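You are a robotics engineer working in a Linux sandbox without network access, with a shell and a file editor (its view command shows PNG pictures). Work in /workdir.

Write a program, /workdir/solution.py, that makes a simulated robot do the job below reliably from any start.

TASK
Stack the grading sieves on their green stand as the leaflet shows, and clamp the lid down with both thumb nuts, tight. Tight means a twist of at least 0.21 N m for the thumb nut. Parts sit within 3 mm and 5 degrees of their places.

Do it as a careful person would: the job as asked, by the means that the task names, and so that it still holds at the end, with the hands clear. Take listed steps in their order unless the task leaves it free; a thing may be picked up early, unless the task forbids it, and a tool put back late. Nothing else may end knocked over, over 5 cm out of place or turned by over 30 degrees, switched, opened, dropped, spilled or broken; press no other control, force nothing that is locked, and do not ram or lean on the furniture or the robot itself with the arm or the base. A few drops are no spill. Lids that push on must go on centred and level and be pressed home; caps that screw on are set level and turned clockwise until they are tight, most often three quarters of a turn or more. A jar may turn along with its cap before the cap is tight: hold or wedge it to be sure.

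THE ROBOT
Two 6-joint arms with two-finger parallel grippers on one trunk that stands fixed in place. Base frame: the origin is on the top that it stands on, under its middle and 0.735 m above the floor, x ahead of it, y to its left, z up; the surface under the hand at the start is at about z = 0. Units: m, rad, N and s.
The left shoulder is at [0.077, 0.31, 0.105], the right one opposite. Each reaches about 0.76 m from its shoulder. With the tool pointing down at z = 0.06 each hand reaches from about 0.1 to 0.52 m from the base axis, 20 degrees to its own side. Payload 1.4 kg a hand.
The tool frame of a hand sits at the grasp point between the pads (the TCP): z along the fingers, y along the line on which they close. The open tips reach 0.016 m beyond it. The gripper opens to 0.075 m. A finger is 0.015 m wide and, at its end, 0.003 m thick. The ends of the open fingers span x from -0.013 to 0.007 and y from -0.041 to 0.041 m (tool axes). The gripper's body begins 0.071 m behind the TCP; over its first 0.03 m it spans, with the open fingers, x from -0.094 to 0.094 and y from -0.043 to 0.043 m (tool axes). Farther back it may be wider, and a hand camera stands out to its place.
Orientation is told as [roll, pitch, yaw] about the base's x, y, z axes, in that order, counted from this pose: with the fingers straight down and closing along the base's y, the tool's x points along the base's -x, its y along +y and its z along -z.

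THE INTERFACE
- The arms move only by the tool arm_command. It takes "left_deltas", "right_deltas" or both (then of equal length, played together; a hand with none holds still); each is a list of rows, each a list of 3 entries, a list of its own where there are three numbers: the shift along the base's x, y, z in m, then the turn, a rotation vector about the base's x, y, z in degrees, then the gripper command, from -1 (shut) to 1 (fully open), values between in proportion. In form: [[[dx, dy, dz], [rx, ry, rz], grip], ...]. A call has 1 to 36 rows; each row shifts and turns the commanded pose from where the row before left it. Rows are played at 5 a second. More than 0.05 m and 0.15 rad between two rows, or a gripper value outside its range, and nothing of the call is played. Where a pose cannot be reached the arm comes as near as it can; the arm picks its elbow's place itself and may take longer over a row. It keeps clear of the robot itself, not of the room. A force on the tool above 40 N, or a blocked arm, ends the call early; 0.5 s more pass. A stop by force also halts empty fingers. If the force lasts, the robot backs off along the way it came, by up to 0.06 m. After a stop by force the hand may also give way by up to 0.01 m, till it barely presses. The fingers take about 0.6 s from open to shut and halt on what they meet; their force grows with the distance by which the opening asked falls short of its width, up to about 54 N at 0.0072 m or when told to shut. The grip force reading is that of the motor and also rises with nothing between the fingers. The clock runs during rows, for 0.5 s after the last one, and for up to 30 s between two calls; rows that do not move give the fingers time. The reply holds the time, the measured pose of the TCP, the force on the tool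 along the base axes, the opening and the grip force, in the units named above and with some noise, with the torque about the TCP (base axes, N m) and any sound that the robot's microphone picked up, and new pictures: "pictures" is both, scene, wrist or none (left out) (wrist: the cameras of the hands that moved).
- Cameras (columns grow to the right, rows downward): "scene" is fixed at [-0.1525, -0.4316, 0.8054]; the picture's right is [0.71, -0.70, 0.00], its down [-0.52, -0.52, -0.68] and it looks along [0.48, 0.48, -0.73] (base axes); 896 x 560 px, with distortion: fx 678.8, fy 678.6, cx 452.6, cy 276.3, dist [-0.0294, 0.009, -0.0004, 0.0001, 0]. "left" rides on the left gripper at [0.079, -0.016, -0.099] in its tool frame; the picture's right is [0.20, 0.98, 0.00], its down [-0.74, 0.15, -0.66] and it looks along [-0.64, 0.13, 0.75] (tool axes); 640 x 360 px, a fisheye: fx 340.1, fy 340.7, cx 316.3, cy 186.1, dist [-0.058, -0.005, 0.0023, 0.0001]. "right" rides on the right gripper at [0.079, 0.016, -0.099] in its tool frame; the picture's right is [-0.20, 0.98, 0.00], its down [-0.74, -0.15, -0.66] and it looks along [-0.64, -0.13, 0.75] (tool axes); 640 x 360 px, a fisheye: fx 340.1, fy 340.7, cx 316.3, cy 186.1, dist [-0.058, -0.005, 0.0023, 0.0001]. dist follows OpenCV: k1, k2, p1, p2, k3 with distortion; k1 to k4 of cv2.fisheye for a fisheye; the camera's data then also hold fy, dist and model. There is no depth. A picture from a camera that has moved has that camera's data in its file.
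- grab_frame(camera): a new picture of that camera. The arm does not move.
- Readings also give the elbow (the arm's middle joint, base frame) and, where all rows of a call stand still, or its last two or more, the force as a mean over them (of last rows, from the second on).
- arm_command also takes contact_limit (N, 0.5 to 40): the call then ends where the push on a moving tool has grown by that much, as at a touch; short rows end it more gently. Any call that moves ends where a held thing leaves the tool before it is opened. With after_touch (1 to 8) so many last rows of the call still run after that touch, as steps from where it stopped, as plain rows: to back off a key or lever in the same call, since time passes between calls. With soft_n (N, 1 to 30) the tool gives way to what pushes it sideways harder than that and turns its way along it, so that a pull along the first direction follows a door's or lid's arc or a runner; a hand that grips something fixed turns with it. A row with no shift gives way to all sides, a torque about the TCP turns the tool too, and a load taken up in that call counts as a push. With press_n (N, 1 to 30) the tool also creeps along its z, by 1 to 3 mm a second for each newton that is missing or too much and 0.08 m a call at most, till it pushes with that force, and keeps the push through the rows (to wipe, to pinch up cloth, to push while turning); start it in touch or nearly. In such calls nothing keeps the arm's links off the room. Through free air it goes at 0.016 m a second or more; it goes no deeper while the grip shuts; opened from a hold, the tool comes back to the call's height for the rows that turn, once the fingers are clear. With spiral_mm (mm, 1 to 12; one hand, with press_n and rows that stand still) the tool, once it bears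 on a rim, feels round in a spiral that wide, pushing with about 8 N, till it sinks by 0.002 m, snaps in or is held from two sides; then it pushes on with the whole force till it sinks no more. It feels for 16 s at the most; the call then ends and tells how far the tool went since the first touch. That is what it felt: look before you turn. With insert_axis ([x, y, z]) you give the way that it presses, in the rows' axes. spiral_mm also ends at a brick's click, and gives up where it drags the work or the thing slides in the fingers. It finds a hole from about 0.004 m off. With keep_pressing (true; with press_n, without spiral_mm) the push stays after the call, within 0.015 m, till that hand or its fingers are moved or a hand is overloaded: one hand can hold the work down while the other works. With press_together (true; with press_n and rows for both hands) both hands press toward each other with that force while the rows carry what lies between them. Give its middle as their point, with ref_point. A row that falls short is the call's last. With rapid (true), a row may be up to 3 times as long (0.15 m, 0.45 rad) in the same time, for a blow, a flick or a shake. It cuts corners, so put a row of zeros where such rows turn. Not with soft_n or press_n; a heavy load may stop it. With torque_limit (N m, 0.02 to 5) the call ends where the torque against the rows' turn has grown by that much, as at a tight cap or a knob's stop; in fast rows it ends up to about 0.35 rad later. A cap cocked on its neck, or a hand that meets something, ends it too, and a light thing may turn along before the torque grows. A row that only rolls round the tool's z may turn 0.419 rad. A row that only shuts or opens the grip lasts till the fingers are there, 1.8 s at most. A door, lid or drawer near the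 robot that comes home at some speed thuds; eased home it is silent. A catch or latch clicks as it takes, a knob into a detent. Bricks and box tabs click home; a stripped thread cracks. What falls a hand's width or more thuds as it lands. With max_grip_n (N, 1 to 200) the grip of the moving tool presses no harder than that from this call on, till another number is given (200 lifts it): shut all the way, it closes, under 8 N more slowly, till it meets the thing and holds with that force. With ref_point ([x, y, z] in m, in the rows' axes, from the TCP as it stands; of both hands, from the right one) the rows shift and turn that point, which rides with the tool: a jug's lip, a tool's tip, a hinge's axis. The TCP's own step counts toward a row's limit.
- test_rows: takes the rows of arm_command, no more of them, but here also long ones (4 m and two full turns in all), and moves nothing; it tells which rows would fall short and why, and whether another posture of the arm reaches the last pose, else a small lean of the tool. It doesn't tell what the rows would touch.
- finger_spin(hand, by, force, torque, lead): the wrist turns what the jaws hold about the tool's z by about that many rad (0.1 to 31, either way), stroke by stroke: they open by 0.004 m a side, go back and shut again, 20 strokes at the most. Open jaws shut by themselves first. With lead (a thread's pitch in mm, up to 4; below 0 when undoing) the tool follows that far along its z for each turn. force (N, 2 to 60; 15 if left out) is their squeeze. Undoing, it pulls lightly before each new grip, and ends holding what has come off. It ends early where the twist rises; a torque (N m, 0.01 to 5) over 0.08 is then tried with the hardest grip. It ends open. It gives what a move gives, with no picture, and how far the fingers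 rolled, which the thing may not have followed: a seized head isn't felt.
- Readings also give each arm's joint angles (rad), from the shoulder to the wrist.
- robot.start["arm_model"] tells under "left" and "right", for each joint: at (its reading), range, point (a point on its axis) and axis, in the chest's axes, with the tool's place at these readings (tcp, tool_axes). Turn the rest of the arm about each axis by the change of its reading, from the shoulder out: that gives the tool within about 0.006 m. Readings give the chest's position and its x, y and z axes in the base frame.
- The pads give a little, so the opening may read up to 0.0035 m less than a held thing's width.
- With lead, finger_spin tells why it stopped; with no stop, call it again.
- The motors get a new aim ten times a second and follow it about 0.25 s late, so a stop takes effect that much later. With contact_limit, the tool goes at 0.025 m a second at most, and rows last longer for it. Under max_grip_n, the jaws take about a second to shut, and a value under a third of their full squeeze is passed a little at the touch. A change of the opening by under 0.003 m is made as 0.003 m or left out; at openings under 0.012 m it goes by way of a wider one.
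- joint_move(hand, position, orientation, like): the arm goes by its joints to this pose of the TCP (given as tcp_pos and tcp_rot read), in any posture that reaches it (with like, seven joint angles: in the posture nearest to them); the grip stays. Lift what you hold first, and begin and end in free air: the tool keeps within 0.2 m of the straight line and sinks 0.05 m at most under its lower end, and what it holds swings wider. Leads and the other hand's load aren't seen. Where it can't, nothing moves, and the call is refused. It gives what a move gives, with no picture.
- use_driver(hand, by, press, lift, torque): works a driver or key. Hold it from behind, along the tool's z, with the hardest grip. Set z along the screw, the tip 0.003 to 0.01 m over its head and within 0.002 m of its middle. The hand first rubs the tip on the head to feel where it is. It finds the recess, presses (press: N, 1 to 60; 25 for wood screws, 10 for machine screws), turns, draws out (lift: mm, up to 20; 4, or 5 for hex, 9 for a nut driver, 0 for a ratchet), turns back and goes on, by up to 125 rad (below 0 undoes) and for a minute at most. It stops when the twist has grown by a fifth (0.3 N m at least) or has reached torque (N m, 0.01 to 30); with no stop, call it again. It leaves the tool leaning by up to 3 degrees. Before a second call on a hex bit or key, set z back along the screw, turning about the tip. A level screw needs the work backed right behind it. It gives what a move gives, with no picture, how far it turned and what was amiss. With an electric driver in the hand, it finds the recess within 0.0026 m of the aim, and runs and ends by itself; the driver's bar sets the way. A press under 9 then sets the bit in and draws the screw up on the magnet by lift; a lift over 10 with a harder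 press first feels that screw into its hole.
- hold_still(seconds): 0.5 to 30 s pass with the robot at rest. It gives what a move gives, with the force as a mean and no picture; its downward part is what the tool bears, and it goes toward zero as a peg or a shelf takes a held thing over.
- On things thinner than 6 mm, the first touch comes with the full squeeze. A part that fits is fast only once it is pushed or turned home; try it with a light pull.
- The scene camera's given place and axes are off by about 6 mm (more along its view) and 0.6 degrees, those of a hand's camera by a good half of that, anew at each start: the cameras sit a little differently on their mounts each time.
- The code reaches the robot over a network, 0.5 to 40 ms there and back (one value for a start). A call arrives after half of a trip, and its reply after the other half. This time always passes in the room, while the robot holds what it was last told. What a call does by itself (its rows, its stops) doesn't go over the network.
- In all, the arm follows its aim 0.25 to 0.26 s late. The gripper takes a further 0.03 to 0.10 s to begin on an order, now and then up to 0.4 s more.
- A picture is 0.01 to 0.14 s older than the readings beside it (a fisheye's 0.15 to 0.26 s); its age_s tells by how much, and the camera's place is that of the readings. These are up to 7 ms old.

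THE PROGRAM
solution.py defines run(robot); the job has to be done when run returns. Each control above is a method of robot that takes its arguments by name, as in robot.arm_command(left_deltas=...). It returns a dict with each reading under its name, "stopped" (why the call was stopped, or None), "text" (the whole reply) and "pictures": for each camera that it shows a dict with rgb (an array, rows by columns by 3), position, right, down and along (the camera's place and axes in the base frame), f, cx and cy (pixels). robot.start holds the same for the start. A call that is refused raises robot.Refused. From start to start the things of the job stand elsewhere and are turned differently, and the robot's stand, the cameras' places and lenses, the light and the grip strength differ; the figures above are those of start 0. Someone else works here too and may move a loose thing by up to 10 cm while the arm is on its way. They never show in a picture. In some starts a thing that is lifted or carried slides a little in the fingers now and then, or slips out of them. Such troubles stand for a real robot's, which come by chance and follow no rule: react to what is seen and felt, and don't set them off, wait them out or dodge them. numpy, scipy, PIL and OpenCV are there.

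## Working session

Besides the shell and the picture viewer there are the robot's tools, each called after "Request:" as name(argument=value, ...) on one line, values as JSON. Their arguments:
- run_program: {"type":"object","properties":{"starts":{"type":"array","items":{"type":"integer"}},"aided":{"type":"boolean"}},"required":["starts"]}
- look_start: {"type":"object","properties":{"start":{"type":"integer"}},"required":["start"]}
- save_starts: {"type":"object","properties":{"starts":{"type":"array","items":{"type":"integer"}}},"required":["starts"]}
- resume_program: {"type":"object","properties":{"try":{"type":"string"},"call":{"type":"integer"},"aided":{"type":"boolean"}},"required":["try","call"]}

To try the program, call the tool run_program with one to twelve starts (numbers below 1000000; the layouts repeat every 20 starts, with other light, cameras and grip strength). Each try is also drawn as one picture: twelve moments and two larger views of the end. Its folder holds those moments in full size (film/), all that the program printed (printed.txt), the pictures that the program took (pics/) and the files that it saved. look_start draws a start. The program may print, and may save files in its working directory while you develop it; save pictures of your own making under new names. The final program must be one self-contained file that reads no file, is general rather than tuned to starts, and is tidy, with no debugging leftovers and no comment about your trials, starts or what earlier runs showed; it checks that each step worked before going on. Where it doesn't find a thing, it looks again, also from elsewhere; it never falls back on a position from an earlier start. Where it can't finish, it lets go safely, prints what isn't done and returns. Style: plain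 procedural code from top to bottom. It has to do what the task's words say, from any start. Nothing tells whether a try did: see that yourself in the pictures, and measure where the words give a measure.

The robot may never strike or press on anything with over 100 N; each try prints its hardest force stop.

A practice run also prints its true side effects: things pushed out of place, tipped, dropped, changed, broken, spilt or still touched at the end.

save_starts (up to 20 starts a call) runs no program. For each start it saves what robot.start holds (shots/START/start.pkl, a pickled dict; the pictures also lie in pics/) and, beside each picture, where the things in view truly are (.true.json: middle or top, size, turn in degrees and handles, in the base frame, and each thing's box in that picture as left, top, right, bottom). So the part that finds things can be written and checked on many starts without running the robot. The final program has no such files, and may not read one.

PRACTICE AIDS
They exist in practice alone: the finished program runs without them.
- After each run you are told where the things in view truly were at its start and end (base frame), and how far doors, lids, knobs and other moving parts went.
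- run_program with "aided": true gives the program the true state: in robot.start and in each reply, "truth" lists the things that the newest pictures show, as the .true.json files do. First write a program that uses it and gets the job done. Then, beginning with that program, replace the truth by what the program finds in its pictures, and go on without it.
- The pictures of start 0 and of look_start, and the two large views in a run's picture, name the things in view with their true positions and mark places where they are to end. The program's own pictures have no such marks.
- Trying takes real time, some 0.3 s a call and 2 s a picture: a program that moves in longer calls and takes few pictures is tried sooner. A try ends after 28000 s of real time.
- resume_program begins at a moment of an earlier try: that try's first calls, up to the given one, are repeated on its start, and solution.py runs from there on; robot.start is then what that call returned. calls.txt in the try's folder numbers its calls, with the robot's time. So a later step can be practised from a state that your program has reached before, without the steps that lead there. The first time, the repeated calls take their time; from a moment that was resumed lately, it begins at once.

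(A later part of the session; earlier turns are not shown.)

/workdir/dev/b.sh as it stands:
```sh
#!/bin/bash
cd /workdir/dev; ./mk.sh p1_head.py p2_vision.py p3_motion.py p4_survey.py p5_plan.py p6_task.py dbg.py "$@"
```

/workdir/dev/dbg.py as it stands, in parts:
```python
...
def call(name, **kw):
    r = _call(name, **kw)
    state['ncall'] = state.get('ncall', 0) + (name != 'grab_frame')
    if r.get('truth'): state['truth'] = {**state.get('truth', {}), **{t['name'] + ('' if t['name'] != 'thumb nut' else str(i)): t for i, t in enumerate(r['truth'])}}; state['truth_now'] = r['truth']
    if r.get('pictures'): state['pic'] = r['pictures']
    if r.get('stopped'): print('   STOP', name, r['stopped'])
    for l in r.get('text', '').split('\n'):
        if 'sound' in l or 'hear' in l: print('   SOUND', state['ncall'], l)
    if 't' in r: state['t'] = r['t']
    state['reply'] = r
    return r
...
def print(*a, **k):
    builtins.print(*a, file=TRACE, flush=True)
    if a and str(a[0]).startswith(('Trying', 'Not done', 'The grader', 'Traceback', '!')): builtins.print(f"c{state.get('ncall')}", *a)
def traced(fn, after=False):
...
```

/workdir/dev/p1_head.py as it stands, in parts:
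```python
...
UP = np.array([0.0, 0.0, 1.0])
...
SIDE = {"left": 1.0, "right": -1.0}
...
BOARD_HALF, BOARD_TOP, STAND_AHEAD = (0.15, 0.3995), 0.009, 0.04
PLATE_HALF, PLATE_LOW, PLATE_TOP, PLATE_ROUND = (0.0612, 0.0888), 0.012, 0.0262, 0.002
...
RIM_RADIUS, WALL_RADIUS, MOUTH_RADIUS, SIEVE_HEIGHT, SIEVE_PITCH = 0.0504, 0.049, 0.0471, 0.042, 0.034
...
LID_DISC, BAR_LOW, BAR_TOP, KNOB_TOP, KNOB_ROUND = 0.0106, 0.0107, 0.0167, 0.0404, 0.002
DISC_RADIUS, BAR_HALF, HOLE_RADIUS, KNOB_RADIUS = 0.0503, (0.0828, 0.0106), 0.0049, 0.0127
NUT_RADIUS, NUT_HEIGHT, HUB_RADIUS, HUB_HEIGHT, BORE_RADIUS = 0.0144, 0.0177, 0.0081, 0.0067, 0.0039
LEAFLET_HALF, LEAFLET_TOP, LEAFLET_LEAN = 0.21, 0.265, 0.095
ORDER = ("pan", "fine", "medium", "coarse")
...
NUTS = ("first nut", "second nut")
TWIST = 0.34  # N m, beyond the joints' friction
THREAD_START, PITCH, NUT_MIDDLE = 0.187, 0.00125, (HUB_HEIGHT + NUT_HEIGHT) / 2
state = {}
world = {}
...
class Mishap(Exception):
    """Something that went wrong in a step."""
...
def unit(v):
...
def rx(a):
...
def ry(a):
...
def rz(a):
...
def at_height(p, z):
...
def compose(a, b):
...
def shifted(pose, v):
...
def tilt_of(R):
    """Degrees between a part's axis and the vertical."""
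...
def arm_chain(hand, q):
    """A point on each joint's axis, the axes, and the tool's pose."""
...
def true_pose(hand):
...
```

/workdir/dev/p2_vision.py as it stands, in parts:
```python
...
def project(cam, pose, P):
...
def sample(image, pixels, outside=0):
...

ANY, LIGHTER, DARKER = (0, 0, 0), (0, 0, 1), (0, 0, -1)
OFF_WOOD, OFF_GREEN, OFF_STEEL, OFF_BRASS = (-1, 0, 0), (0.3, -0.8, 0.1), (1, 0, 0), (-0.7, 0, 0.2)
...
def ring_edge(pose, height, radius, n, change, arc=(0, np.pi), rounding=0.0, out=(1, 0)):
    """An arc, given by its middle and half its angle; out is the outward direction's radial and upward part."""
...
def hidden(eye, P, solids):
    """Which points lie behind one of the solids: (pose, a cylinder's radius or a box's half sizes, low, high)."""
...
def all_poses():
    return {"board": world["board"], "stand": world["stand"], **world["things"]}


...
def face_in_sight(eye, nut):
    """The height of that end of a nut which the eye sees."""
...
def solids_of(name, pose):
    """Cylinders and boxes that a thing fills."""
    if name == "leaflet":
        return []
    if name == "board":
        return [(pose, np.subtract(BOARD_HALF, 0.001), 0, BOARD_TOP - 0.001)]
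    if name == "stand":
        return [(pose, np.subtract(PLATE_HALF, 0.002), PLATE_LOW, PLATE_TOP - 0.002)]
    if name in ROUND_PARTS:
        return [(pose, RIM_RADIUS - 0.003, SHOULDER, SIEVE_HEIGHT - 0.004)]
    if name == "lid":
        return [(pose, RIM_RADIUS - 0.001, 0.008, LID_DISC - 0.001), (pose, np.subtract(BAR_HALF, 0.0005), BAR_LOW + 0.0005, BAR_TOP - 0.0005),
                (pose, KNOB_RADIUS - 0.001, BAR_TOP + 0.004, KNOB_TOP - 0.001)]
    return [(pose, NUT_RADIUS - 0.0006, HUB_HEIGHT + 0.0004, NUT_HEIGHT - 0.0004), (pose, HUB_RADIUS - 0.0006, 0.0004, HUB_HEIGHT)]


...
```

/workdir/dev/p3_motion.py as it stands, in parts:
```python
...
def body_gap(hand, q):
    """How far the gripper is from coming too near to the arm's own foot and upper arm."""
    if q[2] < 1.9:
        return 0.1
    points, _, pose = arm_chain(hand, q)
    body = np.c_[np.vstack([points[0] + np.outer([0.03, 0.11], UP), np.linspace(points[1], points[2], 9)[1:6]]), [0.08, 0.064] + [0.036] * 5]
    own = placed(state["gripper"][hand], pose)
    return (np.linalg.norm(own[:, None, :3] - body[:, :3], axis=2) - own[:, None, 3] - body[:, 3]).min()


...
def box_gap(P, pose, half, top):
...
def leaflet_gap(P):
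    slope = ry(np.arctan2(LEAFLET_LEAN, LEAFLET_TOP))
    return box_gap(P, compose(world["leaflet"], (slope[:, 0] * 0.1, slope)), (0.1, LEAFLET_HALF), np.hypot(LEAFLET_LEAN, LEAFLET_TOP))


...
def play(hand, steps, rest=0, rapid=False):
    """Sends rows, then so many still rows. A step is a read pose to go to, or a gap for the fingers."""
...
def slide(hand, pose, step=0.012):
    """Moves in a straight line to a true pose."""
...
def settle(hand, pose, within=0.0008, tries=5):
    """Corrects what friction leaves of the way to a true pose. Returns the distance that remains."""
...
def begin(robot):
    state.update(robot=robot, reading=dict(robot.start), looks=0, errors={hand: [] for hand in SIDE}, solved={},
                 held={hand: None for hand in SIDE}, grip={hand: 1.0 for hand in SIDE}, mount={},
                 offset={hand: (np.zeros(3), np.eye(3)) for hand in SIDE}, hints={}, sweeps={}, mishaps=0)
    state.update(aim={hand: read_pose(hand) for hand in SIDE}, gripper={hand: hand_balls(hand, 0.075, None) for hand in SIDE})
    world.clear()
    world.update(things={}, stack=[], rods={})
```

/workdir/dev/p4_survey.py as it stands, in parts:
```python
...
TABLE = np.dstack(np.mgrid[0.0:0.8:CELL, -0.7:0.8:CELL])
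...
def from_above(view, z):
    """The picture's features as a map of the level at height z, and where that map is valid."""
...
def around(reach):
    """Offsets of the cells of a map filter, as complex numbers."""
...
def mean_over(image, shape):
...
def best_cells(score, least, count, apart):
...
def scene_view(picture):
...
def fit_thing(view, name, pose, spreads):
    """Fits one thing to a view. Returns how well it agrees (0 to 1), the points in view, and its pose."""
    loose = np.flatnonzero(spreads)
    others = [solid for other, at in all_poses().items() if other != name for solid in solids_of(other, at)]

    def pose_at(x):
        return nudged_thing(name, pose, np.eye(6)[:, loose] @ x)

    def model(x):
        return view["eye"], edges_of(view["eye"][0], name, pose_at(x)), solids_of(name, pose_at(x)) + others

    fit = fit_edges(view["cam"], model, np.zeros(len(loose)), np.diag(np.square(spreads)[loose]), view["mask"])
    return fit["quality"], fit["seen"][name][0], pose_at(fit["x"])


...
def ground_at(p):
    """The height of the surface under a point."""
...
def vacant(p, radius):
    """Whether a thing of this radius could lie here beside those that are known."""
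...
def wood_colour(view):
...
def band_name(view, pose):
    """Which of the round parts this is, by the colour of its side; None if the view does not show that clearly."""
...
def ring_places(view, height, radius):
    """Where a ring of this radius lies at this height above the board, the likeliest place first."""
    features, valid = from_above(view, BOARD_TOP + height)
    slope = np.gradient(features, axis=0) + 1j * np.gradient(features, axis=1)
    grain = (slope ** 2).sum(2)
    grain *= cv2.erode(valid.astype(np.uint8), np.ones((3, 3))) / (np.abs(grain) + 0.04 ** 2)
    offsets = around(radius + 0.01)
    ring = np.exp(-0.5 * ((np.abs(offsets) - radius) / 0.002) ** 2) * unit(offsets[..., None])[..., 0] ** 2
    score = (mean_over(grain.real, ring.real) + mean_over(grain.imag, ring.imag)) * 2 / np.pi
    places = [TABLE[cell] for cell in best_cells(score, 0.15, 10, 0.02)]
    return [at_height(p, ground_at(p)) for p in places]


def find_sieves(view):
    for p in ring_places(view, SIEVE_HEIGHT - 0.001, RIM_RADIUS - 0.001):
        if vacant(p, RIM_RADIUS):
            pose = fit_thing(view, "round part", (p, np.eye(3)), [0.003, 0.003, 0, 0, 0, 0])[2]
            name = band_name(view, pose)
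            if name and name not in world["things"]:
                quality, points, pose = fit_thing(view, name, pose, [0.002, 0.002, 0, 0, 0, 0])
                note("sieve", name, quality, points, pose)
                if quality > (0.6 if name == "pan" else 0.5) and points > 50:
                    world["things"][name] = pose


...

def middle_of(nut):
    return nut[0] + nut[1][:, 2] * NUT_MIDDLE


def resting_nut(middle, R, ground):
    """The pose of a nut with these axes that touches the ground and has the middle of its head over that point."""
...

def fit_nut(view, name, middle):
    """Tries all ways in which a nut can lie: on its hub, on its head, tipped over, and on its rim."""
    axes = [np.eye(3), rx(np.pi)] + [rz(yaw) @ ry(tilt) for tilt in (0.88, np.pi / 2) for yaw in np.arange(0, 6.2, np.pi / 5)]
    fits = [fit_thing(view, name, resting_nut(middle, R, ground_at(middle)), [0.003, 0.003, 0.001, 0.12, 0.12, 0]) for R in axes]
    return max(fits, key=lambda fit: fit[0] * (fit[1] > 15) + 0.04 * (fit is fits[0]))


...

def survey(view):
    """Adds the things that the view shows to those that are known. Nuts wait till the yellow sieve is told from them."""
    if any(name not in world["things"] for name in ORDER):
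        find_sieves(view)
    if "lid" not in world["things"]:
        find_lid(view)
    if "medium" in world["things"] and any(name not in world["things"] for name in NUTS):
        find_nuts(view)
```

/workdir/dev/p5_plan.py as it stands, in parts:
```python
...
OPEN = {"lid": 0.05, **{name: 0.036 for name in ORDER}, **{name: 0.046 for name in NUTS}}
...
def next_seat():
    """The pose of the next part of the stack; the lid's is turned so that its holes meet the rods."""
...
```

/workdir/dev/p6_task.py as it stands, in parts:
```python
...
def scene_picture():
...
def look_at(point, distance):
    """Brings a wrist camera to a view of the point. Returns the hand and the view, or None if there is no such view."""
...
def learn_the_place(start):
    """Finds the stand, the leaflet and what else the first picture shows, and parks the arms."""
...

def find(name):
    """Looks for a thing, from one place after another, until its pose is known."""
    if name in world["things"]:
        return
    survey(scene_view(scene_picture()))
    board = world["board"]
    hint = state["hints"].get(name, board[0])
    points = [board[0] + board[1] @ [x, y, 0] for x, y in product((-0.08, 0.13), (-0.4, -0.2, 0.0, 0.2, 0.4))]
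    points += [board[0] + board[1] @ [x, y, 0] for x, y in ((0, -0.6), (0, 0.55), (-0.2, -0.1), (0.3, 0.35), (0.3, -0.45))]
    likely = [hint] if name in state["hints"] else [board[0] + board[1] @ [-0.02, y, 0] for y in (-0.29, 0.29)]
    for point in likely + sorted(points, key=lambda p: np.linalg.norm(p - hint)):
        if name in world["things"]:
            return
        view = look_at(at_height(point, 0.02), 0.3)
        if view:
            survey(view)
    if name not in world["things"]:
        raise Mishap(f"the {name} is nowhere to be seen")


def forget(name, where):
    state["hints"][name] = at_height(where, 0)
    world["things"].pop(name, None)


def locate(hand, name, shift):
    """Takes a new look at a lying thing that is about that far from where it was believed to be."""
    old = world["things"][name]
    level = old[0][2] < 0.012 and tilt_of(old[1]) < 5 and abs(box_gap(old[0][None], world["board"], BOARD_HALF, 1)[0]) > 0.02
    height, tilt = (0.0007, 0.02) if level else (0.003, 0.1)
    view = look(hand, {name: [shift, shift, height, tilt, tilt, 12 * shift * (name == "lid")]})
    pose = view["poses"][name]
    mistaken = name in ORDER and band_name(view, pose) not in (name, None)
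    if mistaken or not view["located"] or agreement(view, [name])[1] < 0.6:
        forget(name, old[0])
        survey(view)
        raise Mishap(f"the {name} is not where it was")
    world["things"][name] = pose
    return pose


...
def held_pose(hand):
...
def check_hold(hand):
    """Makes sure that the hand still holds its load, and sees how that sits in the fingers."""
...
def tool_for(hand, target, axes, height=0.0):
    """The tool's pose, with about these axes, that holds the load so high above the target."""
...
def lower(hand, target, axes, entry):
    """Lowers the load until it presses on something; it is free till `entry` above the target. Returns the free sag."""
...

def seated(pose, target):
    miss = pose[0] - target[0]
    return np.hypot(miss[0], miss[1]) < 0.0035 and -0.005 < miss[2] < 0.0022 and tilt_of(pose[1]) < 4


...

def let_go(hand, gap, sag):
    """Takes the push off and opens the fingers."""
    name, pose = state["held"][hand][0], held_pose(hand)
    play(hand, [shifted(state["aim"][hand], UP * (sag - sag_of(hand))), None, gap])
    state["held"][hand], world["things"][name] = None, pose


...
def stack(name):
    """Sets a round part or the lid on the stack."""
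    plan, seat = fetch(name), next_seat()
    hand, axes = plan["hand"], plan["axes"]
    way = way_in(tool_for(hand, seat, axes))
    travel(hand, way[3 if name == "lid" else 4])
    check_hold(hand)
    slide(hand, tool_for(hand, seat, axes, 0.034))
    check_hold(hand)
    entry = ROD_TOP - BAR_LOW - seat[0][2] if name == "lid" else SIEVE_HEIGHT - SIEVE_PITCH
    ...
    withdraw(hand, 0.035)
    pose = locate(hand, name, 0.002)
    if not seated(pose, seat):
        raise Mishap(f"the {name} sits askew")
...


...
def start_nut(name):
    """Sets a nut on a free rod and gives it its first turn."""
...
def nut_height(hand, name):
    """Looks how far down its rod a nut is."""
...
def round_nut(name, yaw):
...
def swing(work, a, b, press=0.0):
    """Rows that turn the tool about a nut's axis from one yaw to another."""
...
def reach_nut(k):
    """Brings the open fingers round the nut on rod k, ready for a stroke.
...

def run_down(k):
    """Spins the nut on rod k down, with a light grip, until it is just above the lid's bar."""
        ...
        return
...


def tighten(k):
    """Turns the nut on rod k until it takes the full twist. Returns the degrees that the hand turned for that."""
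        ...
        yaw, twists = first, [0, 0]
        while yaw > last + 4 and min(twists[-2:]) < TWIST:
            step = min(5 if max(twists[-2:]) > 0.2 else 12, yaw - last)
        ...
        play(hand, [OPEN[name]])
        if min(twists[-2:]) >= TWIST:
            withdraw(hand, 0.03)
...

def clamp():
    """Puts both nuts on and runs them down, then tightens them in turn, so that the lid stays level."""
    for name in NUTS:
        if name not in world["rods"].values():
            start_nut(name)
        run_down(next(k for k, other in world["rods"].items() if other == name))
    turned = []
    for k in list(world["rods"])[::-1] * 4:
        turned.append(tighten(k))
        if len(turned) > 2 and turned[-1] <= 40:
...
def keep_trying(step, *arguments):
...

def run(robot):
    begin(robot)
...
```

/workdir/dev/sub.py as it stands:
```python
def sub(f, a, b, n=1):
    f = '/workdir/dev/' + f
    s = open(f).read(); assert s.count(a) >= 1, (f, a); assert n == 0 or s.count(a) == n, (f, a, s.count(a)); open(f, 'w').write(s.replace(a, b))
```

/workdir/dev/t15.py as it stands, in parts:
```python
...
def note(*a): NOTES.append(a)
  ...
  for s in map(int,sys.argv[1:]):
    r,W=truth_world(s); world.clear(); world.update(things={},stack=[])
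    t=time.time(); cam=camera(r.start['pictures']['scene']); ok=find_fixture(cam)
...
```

```bash
cd /workdir/dev && python3 - <<'E'
from sub import sub
# ---- leaflet hides what is behind it
sub('p2_vision.py','''    if name == "leaflet":
        return []
''','''    if name == "leaflet":
        return [(compose(pose, (np.array([0.003, 0, 0]), LEAFLET_SLOPE)), (0.001, LEAFLET_HALF - 0.002), 0, LEAFLET_TOP)]
''')
sub('p2_vision.py','''    return {"board": world["board"], "stand": world["stand"], **world["things"]}
''','''    return {**{name: world[name] for name in ("board", "stand", "leaflet") if name in world}, **world["things"]}


def all_solids(but=None):
    return [solid for name, pose in all_poses().items() if name != but for solid in solids_of(name, pose)]
''')
sub('p2_vision.py','''ANY, LIGHTER, DARKER =''','''LEAFLET_SLOPE = ry(np.arctan2(LEAFLET_LEAN, LEAFLET_TOP))
ANY, LIGHTER, DARKER =''')
sub('p3_motion.py','''    slope = ry(np.arctan2(LEAFLET_LEAN, LEAFLET_TOP))
    return box_gap(P, compose(world["leaflet"], (slope[:, 0] * 0.1, slope)), (0.1, LEAFLET_HALF), np.hypot(LEAFLET_LEAN, LEAFLET_TOP))
''','''    block = compose(world["leaflet"], (LEAFLET_SLOPE[:, 0] * 0.1, LEAFLET_SLOPE))
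    return box_gap(P, block, (0.1, LEAFLET_HALF), np.hypot(LEAFLET_LEAN, LEAFLET_TOP))
''')
sub('p4_survey.py','''    loose = np.flatnonzero(spreads)
    others = [solid for other, at in all_poses().items() if other != name for solid in solids_of(other, at)]
''','''    loose, others = np.flatnonzero(spreads), all_solids(but=name)
''')
# ---- wrist stays off the foot's axis
sub('p3_motion.py','''    """How far the gripper is from coming too near to the arm's own foot and upper arm."""
    if q[2] < 1.9:
        return 0.1
    points, _, pose = arm_chain(hand, q)
''','''    """How far the wrist is from coming too near to the first joint's axis, and the gripper to the arm's foot and upper arm."""
    points, _, pose = arm_chain(hand, q)
    outward = (points[4] - points[0]) @ rz(q[0])[:, 0] - 0.07
    if q[2] < 1.9:
        return outward
''')
sub('p3_motion.py','''    return (np.linalg.norm(own[:, None, :3] - body[:, :3], axis=2) - own[:, None, 3] - body[:, 3]).min()
''','''    return min(outward, (np.linalg.norm(own[:, None, :3] - body[:, :3], axis=2) - own[:, None, 3] - body[:, 3]).min())
''')
sub('p3_motion.py','hints={}, sweeps={}','hints={}, trust={}, sweeps={}')

s=open('p4_survey.py').read()
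a=s.index('def find_sieves'); b=s.index('def middle_of')
s=s[:a]+'''def register(name, pose, quality, points):
    """Notes a find, unless a surer one has its name or its place."""
    trust = quality * np.sqrt(points)
    rivals = [other for other, at in world["things"].items()
              if other == name or (other not in NUTS and np.linalg.norm((at[0] - pose[0]) * [1, 1, 3]) < 1.6 * RIM_RADIUS)]
    if all(other not in world["stack"] and state["trust"][other] < trust for other in rivals):
        for other in rivals:
            del world["things"][other]
        world["things"][name], state["trust"][name] = pose, trust


def find_sieves(view):
    for p in ring_places(view, SIEVE_HEIGHT - 0.001, RIM_RADIUS - 0.001):
        pose = fit_thing(view, "round part", (p, np.eye(3)), [0.003, 0.003, 0, 0, 0, 0])[2]
        name = band_name(view, pose)
        if name and name not in world["stack"]:
            quality, points, pose = fit_thing(view, name, pose, [0.002, 0.002, 0, 0, 0, 0])
            if quality > 0.3: note("sieve", name, quality, points, pose)
            if quality > (0.6 if name == "pan" else 0.5) and points > 50:
                register(name, pose, quality, points)


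def find_lid(view):
    places = sorted(ring_places(view, LID_DISC, DISC_RADIUS), key=lambda p: not vacant(p, RIM_RADIUS))[:3]
    fits = [fit_thing(view, "lid", (p, rz(yaw)), [0.003, 0.003, 0, 0, 0, 0.15]) for p in places for yaw in np.arange(0, 3.1, 0.35)]
    quality, points, pose = max((fit for fit in fits if fit[1] > 40), key=lambda fit: fit[0], default=(0, 0, None))
    note("lid", "lid", quality, points, pose)
    if quality > 0.62:
        register("lid", pose, quality, points)


'''+s[b:]
a=s.index('def fit_nut'); b=s.index('def survey')
s=s[:a]+'''def bore_darkness(view, nut):
    """How much darker than the face around it the picture is where this nut has its bore, from 0 to 1."""
    face = face_in_sight(view["eye"][0], nut)
    rings = [ring_edge(nut, face, radius, 16, ANY)[:, :3] for radius in (0.002, 0.0063)]
    inner, outer = (np.median(sample(view["cam"]["features"], project(view["cam"], view["eye"], P))[:, 2]) for P in rings)
    return np.clip((outer - inner) / 0.6, 0, 1)


def fit_nut(view, name, point):
    """Fits a nut seen toward that point in all ways that it can lie: on its hub or head, tipped over, or on its rim."""
    axes = [np.eye(3), rx(np.pi)] + [rz(yaw) @ ry(tilt) for tilt in (0.88, np.pi / 2) for yaw in np.arange(0, 6.2, np.pi / 5)]
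    eye, fits = view["eye"][0], []

    def merit(fit):
        return (fit[0] + 0.15 * bore_darkness(view, fit[2]) + 0.04 * (tilt_of(fit[2][1]) < 15)) * np.sqrt(fit[1])

    for tried, spread in ((axes[::3], 0.006), (axes, 0.003)):
        for ground in (0, BOARD_TOP, PLATE_TOP):
            middle = eye + (point - eye) * (ground + NUT_MIDDLE - eye[2]) / (point[2] - eye[2])
            if any(ground_at(middle + 0.01 * rz(a)[0]) == ground for a in np.arange(4) * np.pi / 2):
                fits += [fit_thing(view, name, resting_nut(middle, R, ground), [spread, spread, 0.001, 0.12, 0.12, 0]) for R in tried]
        fit = max(fits, key=merit, default=(0, 0, (point, np.eye(3))))
        if fit[0] < 0.3:
            break
        point = middle_of(fit[2])
    return fit


def find_nuts(view):
    """Nuts are small spots that are yellower than all around them."""
    features, valid = from_above(view, 0.02)
    features = features - wood_colour(view)
    yellow = np.clip(features[..., 0] + features[..., 1] - np.abs(features[..., 1]), -0.05, 0.6) * valid
    offsets = np.abs(around(0.05))
    score = mean_over(yellow, offsets < 0.012) - 2 * np.maximum(mean_over(yellow, np.abs(offsets - 0.04) < 0.01), 0)
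    points = [at_height(TABLE[cell], 0.02) for cell in best_cells(score, 0.12, 40, 0.018)]
    for point in [p for p in points if not hidden(view["eye"][0], p[None], all_solids())[0] and vacant(p, NUT_RADIUS)][:5]:
        missing = [name for name in NUTS if name not in world["things"]]
        if missing:
            name = min(missing, key=lambda name: np.linalg.norm(state["hints"].get(name, UP) - point))
            quality, points, pose = fit_nut(view, name, point)
            note("nut", round(tilt_of(pose[1])), quality, points, pose)
            if quality > 0.55 and points > 20 and vacant(middle_of(pose), NUT_RADIUS):
                world["things"][name] = pose


'''+s[b:]
open('p4_survey.py','w').write(s)
sub('p4_survey.py','''    places = [TABLE[cell] for cell in best_cells(score, 0.15, 10, 0.02)]
    return [at_height(p, ground_at(p)) for p in places]
''','''    places = [TABLE[cell] for cell in best_cells(score, 0.15, 10, 0.02)]
    return [at_height(p, ground_at(p)) for p in places] + [next_seat()[0]]
''')
E
sed -i "s/world.clear(); world.update(things={},stack=\[\])/world.clear(); world.update(things={},stack=[],rods={})/" t15.py; (python3 t15.py 0 1 2 3 4 5 6 7 8 9 > /tmp/a.txt &  python3 t15.py 10 11 12 13 14 15 16 17 18 19 > /tmp/b.txt; wait; cat /tmp/a.txt /tmp/b.txt) 2>&1 | cut -c1-250
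```

```text
0 [ 2. -3.] 0.3 leaf [  4. -10.] 4.6 4.3s  6:0.79/39(3) 7:0.92/41(3) MISSING ['medium', 'lid']
1 [-9.  9.] 0.8 leaf [ 5. -4.] 5.2 3.2s  6:0.91/41(4) 50:0.74/35(10) MISSING ['fine']
2 [-14.  -4.] 0.1 leaf [  4. -14.] 3.5 2.3s  50:0.59/32!![ 0.19 -0.3 ] 5:0.86/31(2) MISSING ['medium', 'lid']
3 [5. 0.] -0.1 leaf [ 0. 71.] 3.8 4.2s  1:0.86/40(1) 6:0.89/38(1) MISSING []
4 [-0.  0.] -0.4 leaf [ 0. -0.] 3.9 4.0s  2:0.84/43(1) 2:0.87/45(2) MISSING ['pan', 'fine', 'medium', 'coarse', 'lid']
5 [13.  8.] -0.2 leaf [ 3. -7.] 3.7 4.1s  1:0.88/35(9) 6:0.84/40(1) MISSING ['fine']
6 [ 6. -3.] -0.1 leaf [15.  1.] 3.7 5.1s  1:0.88/49(1) 5:0.79/45(1) MISSING ['fine', 'coarse']
7 [-3.  4.] 0.1 leaf [0. 1.] 3.2 3.1s  3:0.85/33(0) 52:0.64/33(9) MISSING ['pan', 'fine', 'medium']
8 [-1.  4.] -0.0 leaf [ 3. -9.] 3.5 3.1s  6:0.86/37(2) 49:0.77/38(8) MISSING ['medium']
9 [-4. -1.] 0.3 leaf [  4. -14.] 3.9 3.2s  3:0.84/37(2) 46:0.90/36!!nut1 MISSING ['pan', 'lid']
10 [3. 2.] -0.3 leaf [  3. -26.] 4.0 3.7s  5:0.93/41(1) 6:0.86/43(1) MISSING ['medium', 'lid']
11 [16.  5.] -0.6 leaf [ 2. -8.] 3.9 3.8s  7:0.88/41(2) 2:0.61/43(2) MISSING ['medium']
12 [4. 8.] 0.3 leaf [  3. -24.] 4.7 4.2s  6:0.87/38(3) 4:0.64/36(2) MISSING ['medium']
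13 [6. 1.] -0.0 leaf [ 2. -6.] 4.6 3.2s  6:0.90/37(2) 91:0.80/33(14) MISSING ['fine']
14 [6. 2.] 0.6 leaf [ 4. -1.] 4.5 3.7s  46:0.88/33(3) 6:0.79/32(4) MISSING ['fine']
15 [ 1. -2.] -0.5 leaf [ 1. -7.] 4.1 4.3s  6:0.92/36(2) 1:0.85/38(2) MISSING ['medium']
16 [-1.  0.] 0.4 leaf [ 2. -8.] 5.1 4.0s  1:0.84/38(4) 50:0.73/37(8) MISSING ['medium']
17 [-8. -9.] 0.0 leaf [  4. -13.] 3.7 3.2s  53:0.77/36(5) 52:0.67/35(9) MISSING ['pan', 'fine', 'lid']
18 [-5. 14.] 0.7 leaf [ 2. -2.] 3.9 3.1s  2:0.81/34(4) MISSING ['pan', 'fine', 'medium', 'coarse', 'lid', 'second nut']
19 [3. 1.] 0.2 leaf [ 3. -2.] 4.3 2.0s  0:0.80/36(2) 4:0.69/39(1) MISSING ['medium']
```

```bash
cd /workdir/dev && python3 - <<'E'
from sub import sub
sub('p4_survey.py',''' for p in places] + [next_seat()[0]]
''',''' for p in places]
''')
sub('p4_survey.py','''    for p in ring_places(view, SIEVE_HEIGHT - 0.001, RIM_RADIUS - 0.001):
''','''    for p in ring_places(view, SIEVE_HEIGHT - 0.001, RIM_RADIUS - 0.001) + [next_seat()[0]]:
''')
sub('p4_survey.py','''key=lambda p: not vacant(p, RIM_RADIUS))[:3]
''','''key=lambda p: not vacant(p, RIM_RADIUS))[:3]
    places += [next_seat()[0]] * (len(world["stack"]) == len(ORDER))
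''')
s=open('p6_task.py').read()
a=s.index('def find(name)'); b=s.index('def forget')
s=s[:a]+'''def find(name):
    """Looks for a thing, from one place after another, until its pose is known."""
    if name in world["things"]:
        return
    survey(scene_view(scene_picture()))
    board = world["board"]
    hint = state["hints"].get(name, board[0])
    points = [board[0] + board[1] @ [x, y, 0] for x, y in product((-0.08, 0.13), (-0.4, -0.2, 0.0, 0.2, 0.4))]
    points += [board[0] + board[1] @ [x, y, 0] for x, y in ((0, -0.6), (0, 0.55), (-0.2, -0.1), (0.3, 0.35), (0.3, -0.45))]
    likely = [hint] if name in state["hints"] else [board[0] + board[1] @ [-0.02, y, 0] for y in (-0.29, 0.29)]
    for point in likely + sorted(points, key=lambda p: np.linalg.norm(p - hint)):
        if name in world["things"]:
            return
        view = look_at(at_height(point, 0.02), 0.3)
        if view:
            survey(view)
    if name not in world["things"]:
        state["trust"] = dict.fromkeys(state["trust"], 0)
        for nut in set(NUTS) - set(world["rods"].values()):
            world["things"].pop(nut, None)
        raise Mishap(f"the {name} is nowhere to be seen")


'''+s[b:]
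open('p6_task.py','w').write(s)
sub('p6_task.py','''    mistaken = name in ORDER and band_name(view, pose) not in (name, None)
    if mistaken or''','''    mistaken = name in ORDER and band_name(view, pose) not in (name, None)
    if name in NUTS and shift > 0.004:
        mistaken = fit_nut(view, name, middle_of(pose))[2][1][:, 2] @ pose[1][:, 2] < 0.9
    if mistaken or''')
sub('p6_task.py','''        find_nuts(view)
        if name not in world["things"]:
            raise''','''        find_nuts(view)
        if name not in world["things"] or np.linalg.norm(middle_of(world["things"][name]) - middle) > 0.05:
            raise''')
s=open('p6_task.py').read()
a=s.index('def seated'); b=s.index('def let_go')
s=s[:a]+'''def seated(name, pose, target):
    miss = pose[0] - target[0]
    highest = 0.0022 if name in NUTS else 0.0055 - RIM_RADIUS * np.radians(tilt_of(pose[1]))
    return np.hypot(miss[0], miss[1]) < 0.0035 and -0.005 < miss[2] < highest and tilt_of(pose[1]) < 4


def insert(hand, target, axes, entry):
    """Lowers the load into its place, whose rim is `entry` higher. Returns the free sag.

    The camera tells distances less well than directions. Where the load stays on the rim, the height that it seems
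    to have shows how far that estimate is off, and the next try is shifted accordingly.
    """
    name, offsets, slants = state["held"][hand][0], list(product(np.arange(-3, 4) * 0.0011, (0, 0.0011, -0.0011))), []
    for _ in range(9):
        expected = np.clip(np.median(slants), -0.0025, 0.0025) if slants else 0
        offsets.sort(key=lambda offset: np.hypot(offset[0] - expected, 1.6 * offset[1]))
        slide(hand, tool_for(hand, target, axes, entry + 0.012), 0.008)
        settle(hand, tool_for(hand, target, axes, entry + 0.012), 0.0015, 2)
        check_hold(hand)
        sight = target[0] + entry * UP - compose(tool_for(hand, target, axes, entry), state["mount"][hand])[0]
        ahead = unit(at_height(sight, 0))
        note("offset", np.round(np.array(offsets[0]) * 1e3, 1), round(expected * 1e3, 1))
        sag = lower(hand, shifted(target, np.array([ahead, np.cross(UP, ahead)]).T @ offsets.pop(0)), axes, entry)
        check_hold(hand)
        if seated(name, held_pose(hand), target):
            return sag
        slants.append((held_pose(hand)[0][2] - target[0][2] - entry) * (sight @ ahead) / sight[2])
    raise Mishap(f"the {name} does not go into its place")


'''+s[b:]
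a=s.index('def run_down'); b=s.index('def tighten')
s=s[:a]+'''def run_down(k, room):
    """Spins the nut on rod k down, with a light grip, until it is only that far above the lid's bar."""
    goal, height, stalls = world["things"]["lid"][0][2] + BAR_TOP + room, world["things"][world["rods"][k]][0][2], 0
    if height < goal + 0.0006:
        return
    work = reach_nut(k)
    hand, name, first, last = work["hand"], work["nut"], work["first"], work["last"]
    per_stroke = PITCH * (first - last) / 360
    while height > goal + per_stroke:
        strokes = min(int((height - goal) / per_stroke), 4)
        for _ in range(strokes):
            forth = swing(work, first, last, 0.006 * (height > THREAD_START - 0.001))
            play(hand, [2 * NUT_RADIUS - 0.003] + forth + [None, OPEN[name] - 0.004] + swing(work, last, first), rapid=True)
        before, height = height, nut_height(hand, name)
        note("run", name, strokes, round(height * 1e3, 2), "lag", np.round((true_pose(hand)[0] - round_nut(name, first)[0]) * 1e3, 1))
        if height > before - 0.3 * strokes * per_stroke:
            stalls += 1
            if height < goal + 0.0015:
                break
            if stalls > 2:
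                raise Mishap(f"the {name} does not run down")


'''+s[b:]
open('p6_task.py','w').write(s)
sub('p6_task.py','''    if not seated(pose, seat):''','''    if not seated(name, pose, seat):''')
sub('p6_task.py','''yaw > last + 4 and min(twists[-2:]) < TWIST:''','''yaw > last + 4 and sorted(twists)[-2] < TWIST:''')
sub('p6_task.py','''        if min(twists[-2:]) >= TWIST:''','''        if sorted(twists)[-2] >= TWIST:''')
sub('p6_task.py','''    """Puts both nuts on and runs them down, then tightens them in turn, so that the lid stays level."""
    for name in NUTS:
        if name not in world["rods"].values():
            start_nut(name)
        run_down(next(k for k, other in world["rods"].items() if other == name))
    turned = []
    for k in list(world["rods"])[::-1] * 4:
''','''    """Puts both nuts on, runs them down and tightens them in turn; one nut that bore alone would tip the lid."""
    for name, room in zip(NUTS + NUTS[:1], (0.002, 0.0005, 0.0002)):
        if name not in world["rods"].values():
            start_nut(name)
        run_down(next(k for k, other in world["rods"].items() if other == name), room)
    turned = []
    for k in list(world["rods"]) * 4:
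''')
s=open('p6_task.py').read()
a=s.index('def run(robot)')
s=s[:a]+'''def give_up(mishap):
    """Lays down what the hands hold, takes them away, and tells what is left to do."""
    for step, *arguments in [(recover,)] + [(park, hand) for hand in SIDE]:
        try:
            step(*arguments)
        except Mishap as further:
            print(f"Could not clear the hands: {further}.")
    left = [f"stack the {name}" for name in ORDER + ("lid",) if name not in world["stack"]]
    print(f"Stopped because {mishap}. Not done: {', '.join(left + ['clamp the lid with both nuts'])}.")


def run(robot):
    begin(robot)
    try:
        learn_the_place(robot.start)
    except Mishap as mishap:
        print(f"Nothing is done because {mishap}.")
        return
    try:
        for name in ORDER + ("lid",):
            keep_trying(find, name)
        for name in ORDER + ("lid",):
            keep_trying(stack, name)
        keep_trying(clamp)
        for hand in SIDE:
            keep_trying(park, hand)
        print("The grader is stacked and both nuts are tight.")
    except Mishap as mishap:
        give_up(mishap)
'''
open('p6_task.py','w').write(s)
sub('dbg.py',"('Trying', 'Not done', 'The grader', 'Traceback', '!')","('Trying', 'Stopped', 'Nothing', 'Could', 'The grader', 'Traceback', '!')")
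sub('dbg.py',"if 'sound' in l or 'hear' in l: print('   SOUND', state['ncall'], l)","if 'sound' in l or 'hear' in l or 'out of reach' in l: print('   SOUND', state['ncall'], l)")
E
./b.sh; (python3 t17.py 0 1 2 3 4 5 6 7 8 9 > /tmp/a.txt &  python3 t17.py 10 11 12 13 14 15 16 17 18 19 > /tmp/b.txt; wait; cat /tmp/a.txt /tmp/b.txt) 2>&1 | cut -c1-250
```

```text
 0 pan l1.03 fin l1.11 med r0.98 coa l1.15 lid l0.95 nut l0.95 view 0.78 nut l0.95 view 0.70 [('l', 1, 120, 105), ('l', -1, 105, 85), ('r', 1, 0, 0), ('r', -1, 90, 65)] 2.3s
 1 pan r1.01 fin l1.10 med l1.08 coa l1.13 lid l1.08 nut l0.93 view 0.76 nut l0.14 view 0.80 [('l', 1, 120, 105), ('l', -1, 120, 105), ('r', 1, 0, 0), ('r', -1, 80, 55)] 2.7s
 2 pan r1.03 fin l1.12 med r1.13 coa l1.15 lid r0.97 nut r0.95 view 0.88 nut l0.95 view 0.78 [('l', 1, 120, 105), ('l', -1, 105, 85), ('r', 1, 0, 0), ('r', -1, 120, 105)] 2.8s
 3 pan l0.94 fin l1.09 med l1.11 coa l1.12 lid l1.09 nut l0.95 view 0.87 nut l0.95 view 0.79 [('l', 1, 120, 105), ('l', -1, 120, 105), ('r', 1, 0, 0), ('r', -1, 0, 0)] 2.5s
 4 pan l0.94 fin l1.09 med l1.11 coa l1.12 lid l1.09 nut l0.95 view 0.79 nut l0.60 view 0.57 [('l', 1, 120, 105), ('l', -1, 120, 105), ('r', 1, 0, 0), ('r', -1, 0, 0)] 2.4s
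 5 pan r1.01 fin l1.10 med l1.09 coa l1.13 lid l1.08 nut l0.95 view 0.86 nut l0.31 view 0.13 [('l', 1, 120, 105), ('l', -1, 120, 105), ('r', 1, 0, 0), ('r', -1, 80, 55)] 2.5s
 6 pan l1.03 fin l1.11 med r0.98 coa l1.15 lid l0.95 nut l0.95 view 0.80 nut l0.95 view 0.72 [('l', 1, 120, 105), ('l', -1, 105, 85), ('r', 1, 0, 0), ('r', -1, 90, 65)] 2.2s
 7 pan l1.03 fin l1.11 med r0.98 coa l1.15 lid l0.95 nut l0.80 view 0.78 nut l-0.02 view 0.71 [('l', 1, 120, 105), ('l', -1, 105, 85), ('r', 1, 0, 0), ('r', -1, 90, 65)] 2.4s
 8 pan r1.01 fin l1.10 med r0.91 coa l1.13 lid l1.08 nut l0.95 view 0.81 nut l0.60 view 0.68 [('l', 1, 120, 105), ('l', -1, 120, 105), ('r', 1, 0, 0), ('r', -1, 80, 55)] 2.5s
 9 pan r1.03 fin l1.12 med r1.13 coa l1.14 lid r0.97 nut l0.95 view 0.82 nut l0.02 view 0.77 [('l', 1, 120, 105), ('l', -1, 105, 85), ('r', 1, 0, 0), ('r', -1, 120, 105)] 2.6s
10 pan l1.03 fin l1.11 med l1.04 coa l1.15 lid l0.95 nut l0.95 view 0.83 nut l0.70 view 0.62 [('l', 1, 120, 105), ('l', -1, 105, 85), ('r', 1, 0, 0), ('r', -1, 90, 65)] 2.5s
11 pan r1.01 fin l1.10 med l0.97 coa l1.13 lid l1.08 nut l0.95 view 0.75 nut l0.95 view 0.50 [('l', 1, 120, 105), ('l', -1, 120, 105), ('r', 1, 0, 0), ('r', -1, 80, 55)] 2.5s
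12 pan l0.94 fin l1.09 med l1.11 coa l1.13 lid l1.09 nut l0.95 view 0.84 nut l0.68 view 0.77 [('l', 1, 120, 105), ('l', -1, 120, 105), ('r', 1, 0, 0), ('r', -1, 0, 0)] 2.4s
13 pan l0.93 fin l1.09 med l1.11 coa l1.14 lid l1.10 nut l0.95 view 0.75 nut l0.28 view 0.74 [('l', 1, 120, 105), ('l', -1, 120, 105), ('r', 1, 0, 0), ('r', -1, 0, 0)] 2.4s
14 pan l1.03 fin l1.11 med r0.98 coa l1.15 lid l0.95 nut l0.95 view 0.85 nut l0.95 view 0.78 [('l', 1, 120, 105), ('l', -1, 105, 85), ('r', 1, 0, 0), ('r', -1, 90, 65)] 2.5s
15 pan r1.01 fin l1.10 med l1.11 coa l1.14 lid l1.08 nut l0.95 view 0.85 nut l0.95 view 0.66 [('l', 1, 120, 105), ('l', -1, 120, 105), ('r', 1, 0, 0), ('r', -1, 80, 55)] 2.6s
16 pan l1.03 fin l1.10 med l1.12 coa l1.14 lid l1.06 nut l0.95 view 0.86 nut l0.95 view 0.64 [('l', 1, 120, 105), ('l', -1, 110, 95), ('r', 1, 0, 0), ('r', -1, 0, 0)] 2.3s
17 pan r1.03 fin l1.12 med r1.13 coa l1.14 lid r0.97 nut l0.68 view 0.80 nut l0.95 view 0.60 [('l', 1, 120, 105), ('l', -1, 105, 85), ('r', 1, 0, 0), ('r', -1, 120, 105)] 2.7s
18 pan r1.03 fin l1.12 med r1.13 coa l1.15 lid r0.97 nut l0.95 view 0.82 nut l0.68 view 0.80 [('l', 1, 120, 105), ('l', -1, 105, 85), ('r', 1, 0, 0), ('r', -1, 120, 105)] 2.7s
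19 pan l1.03 fin l1.11 med r0.98 coa l1.15 lid l0.95 nut l0.95 view 0.79 nut l0.95 view 0.60 [('l', 1, 120, 105), ('l', -1, 105, 85), ('r', 1, 0, 0), ('r', -1, 90, 65)] 2.3s
```

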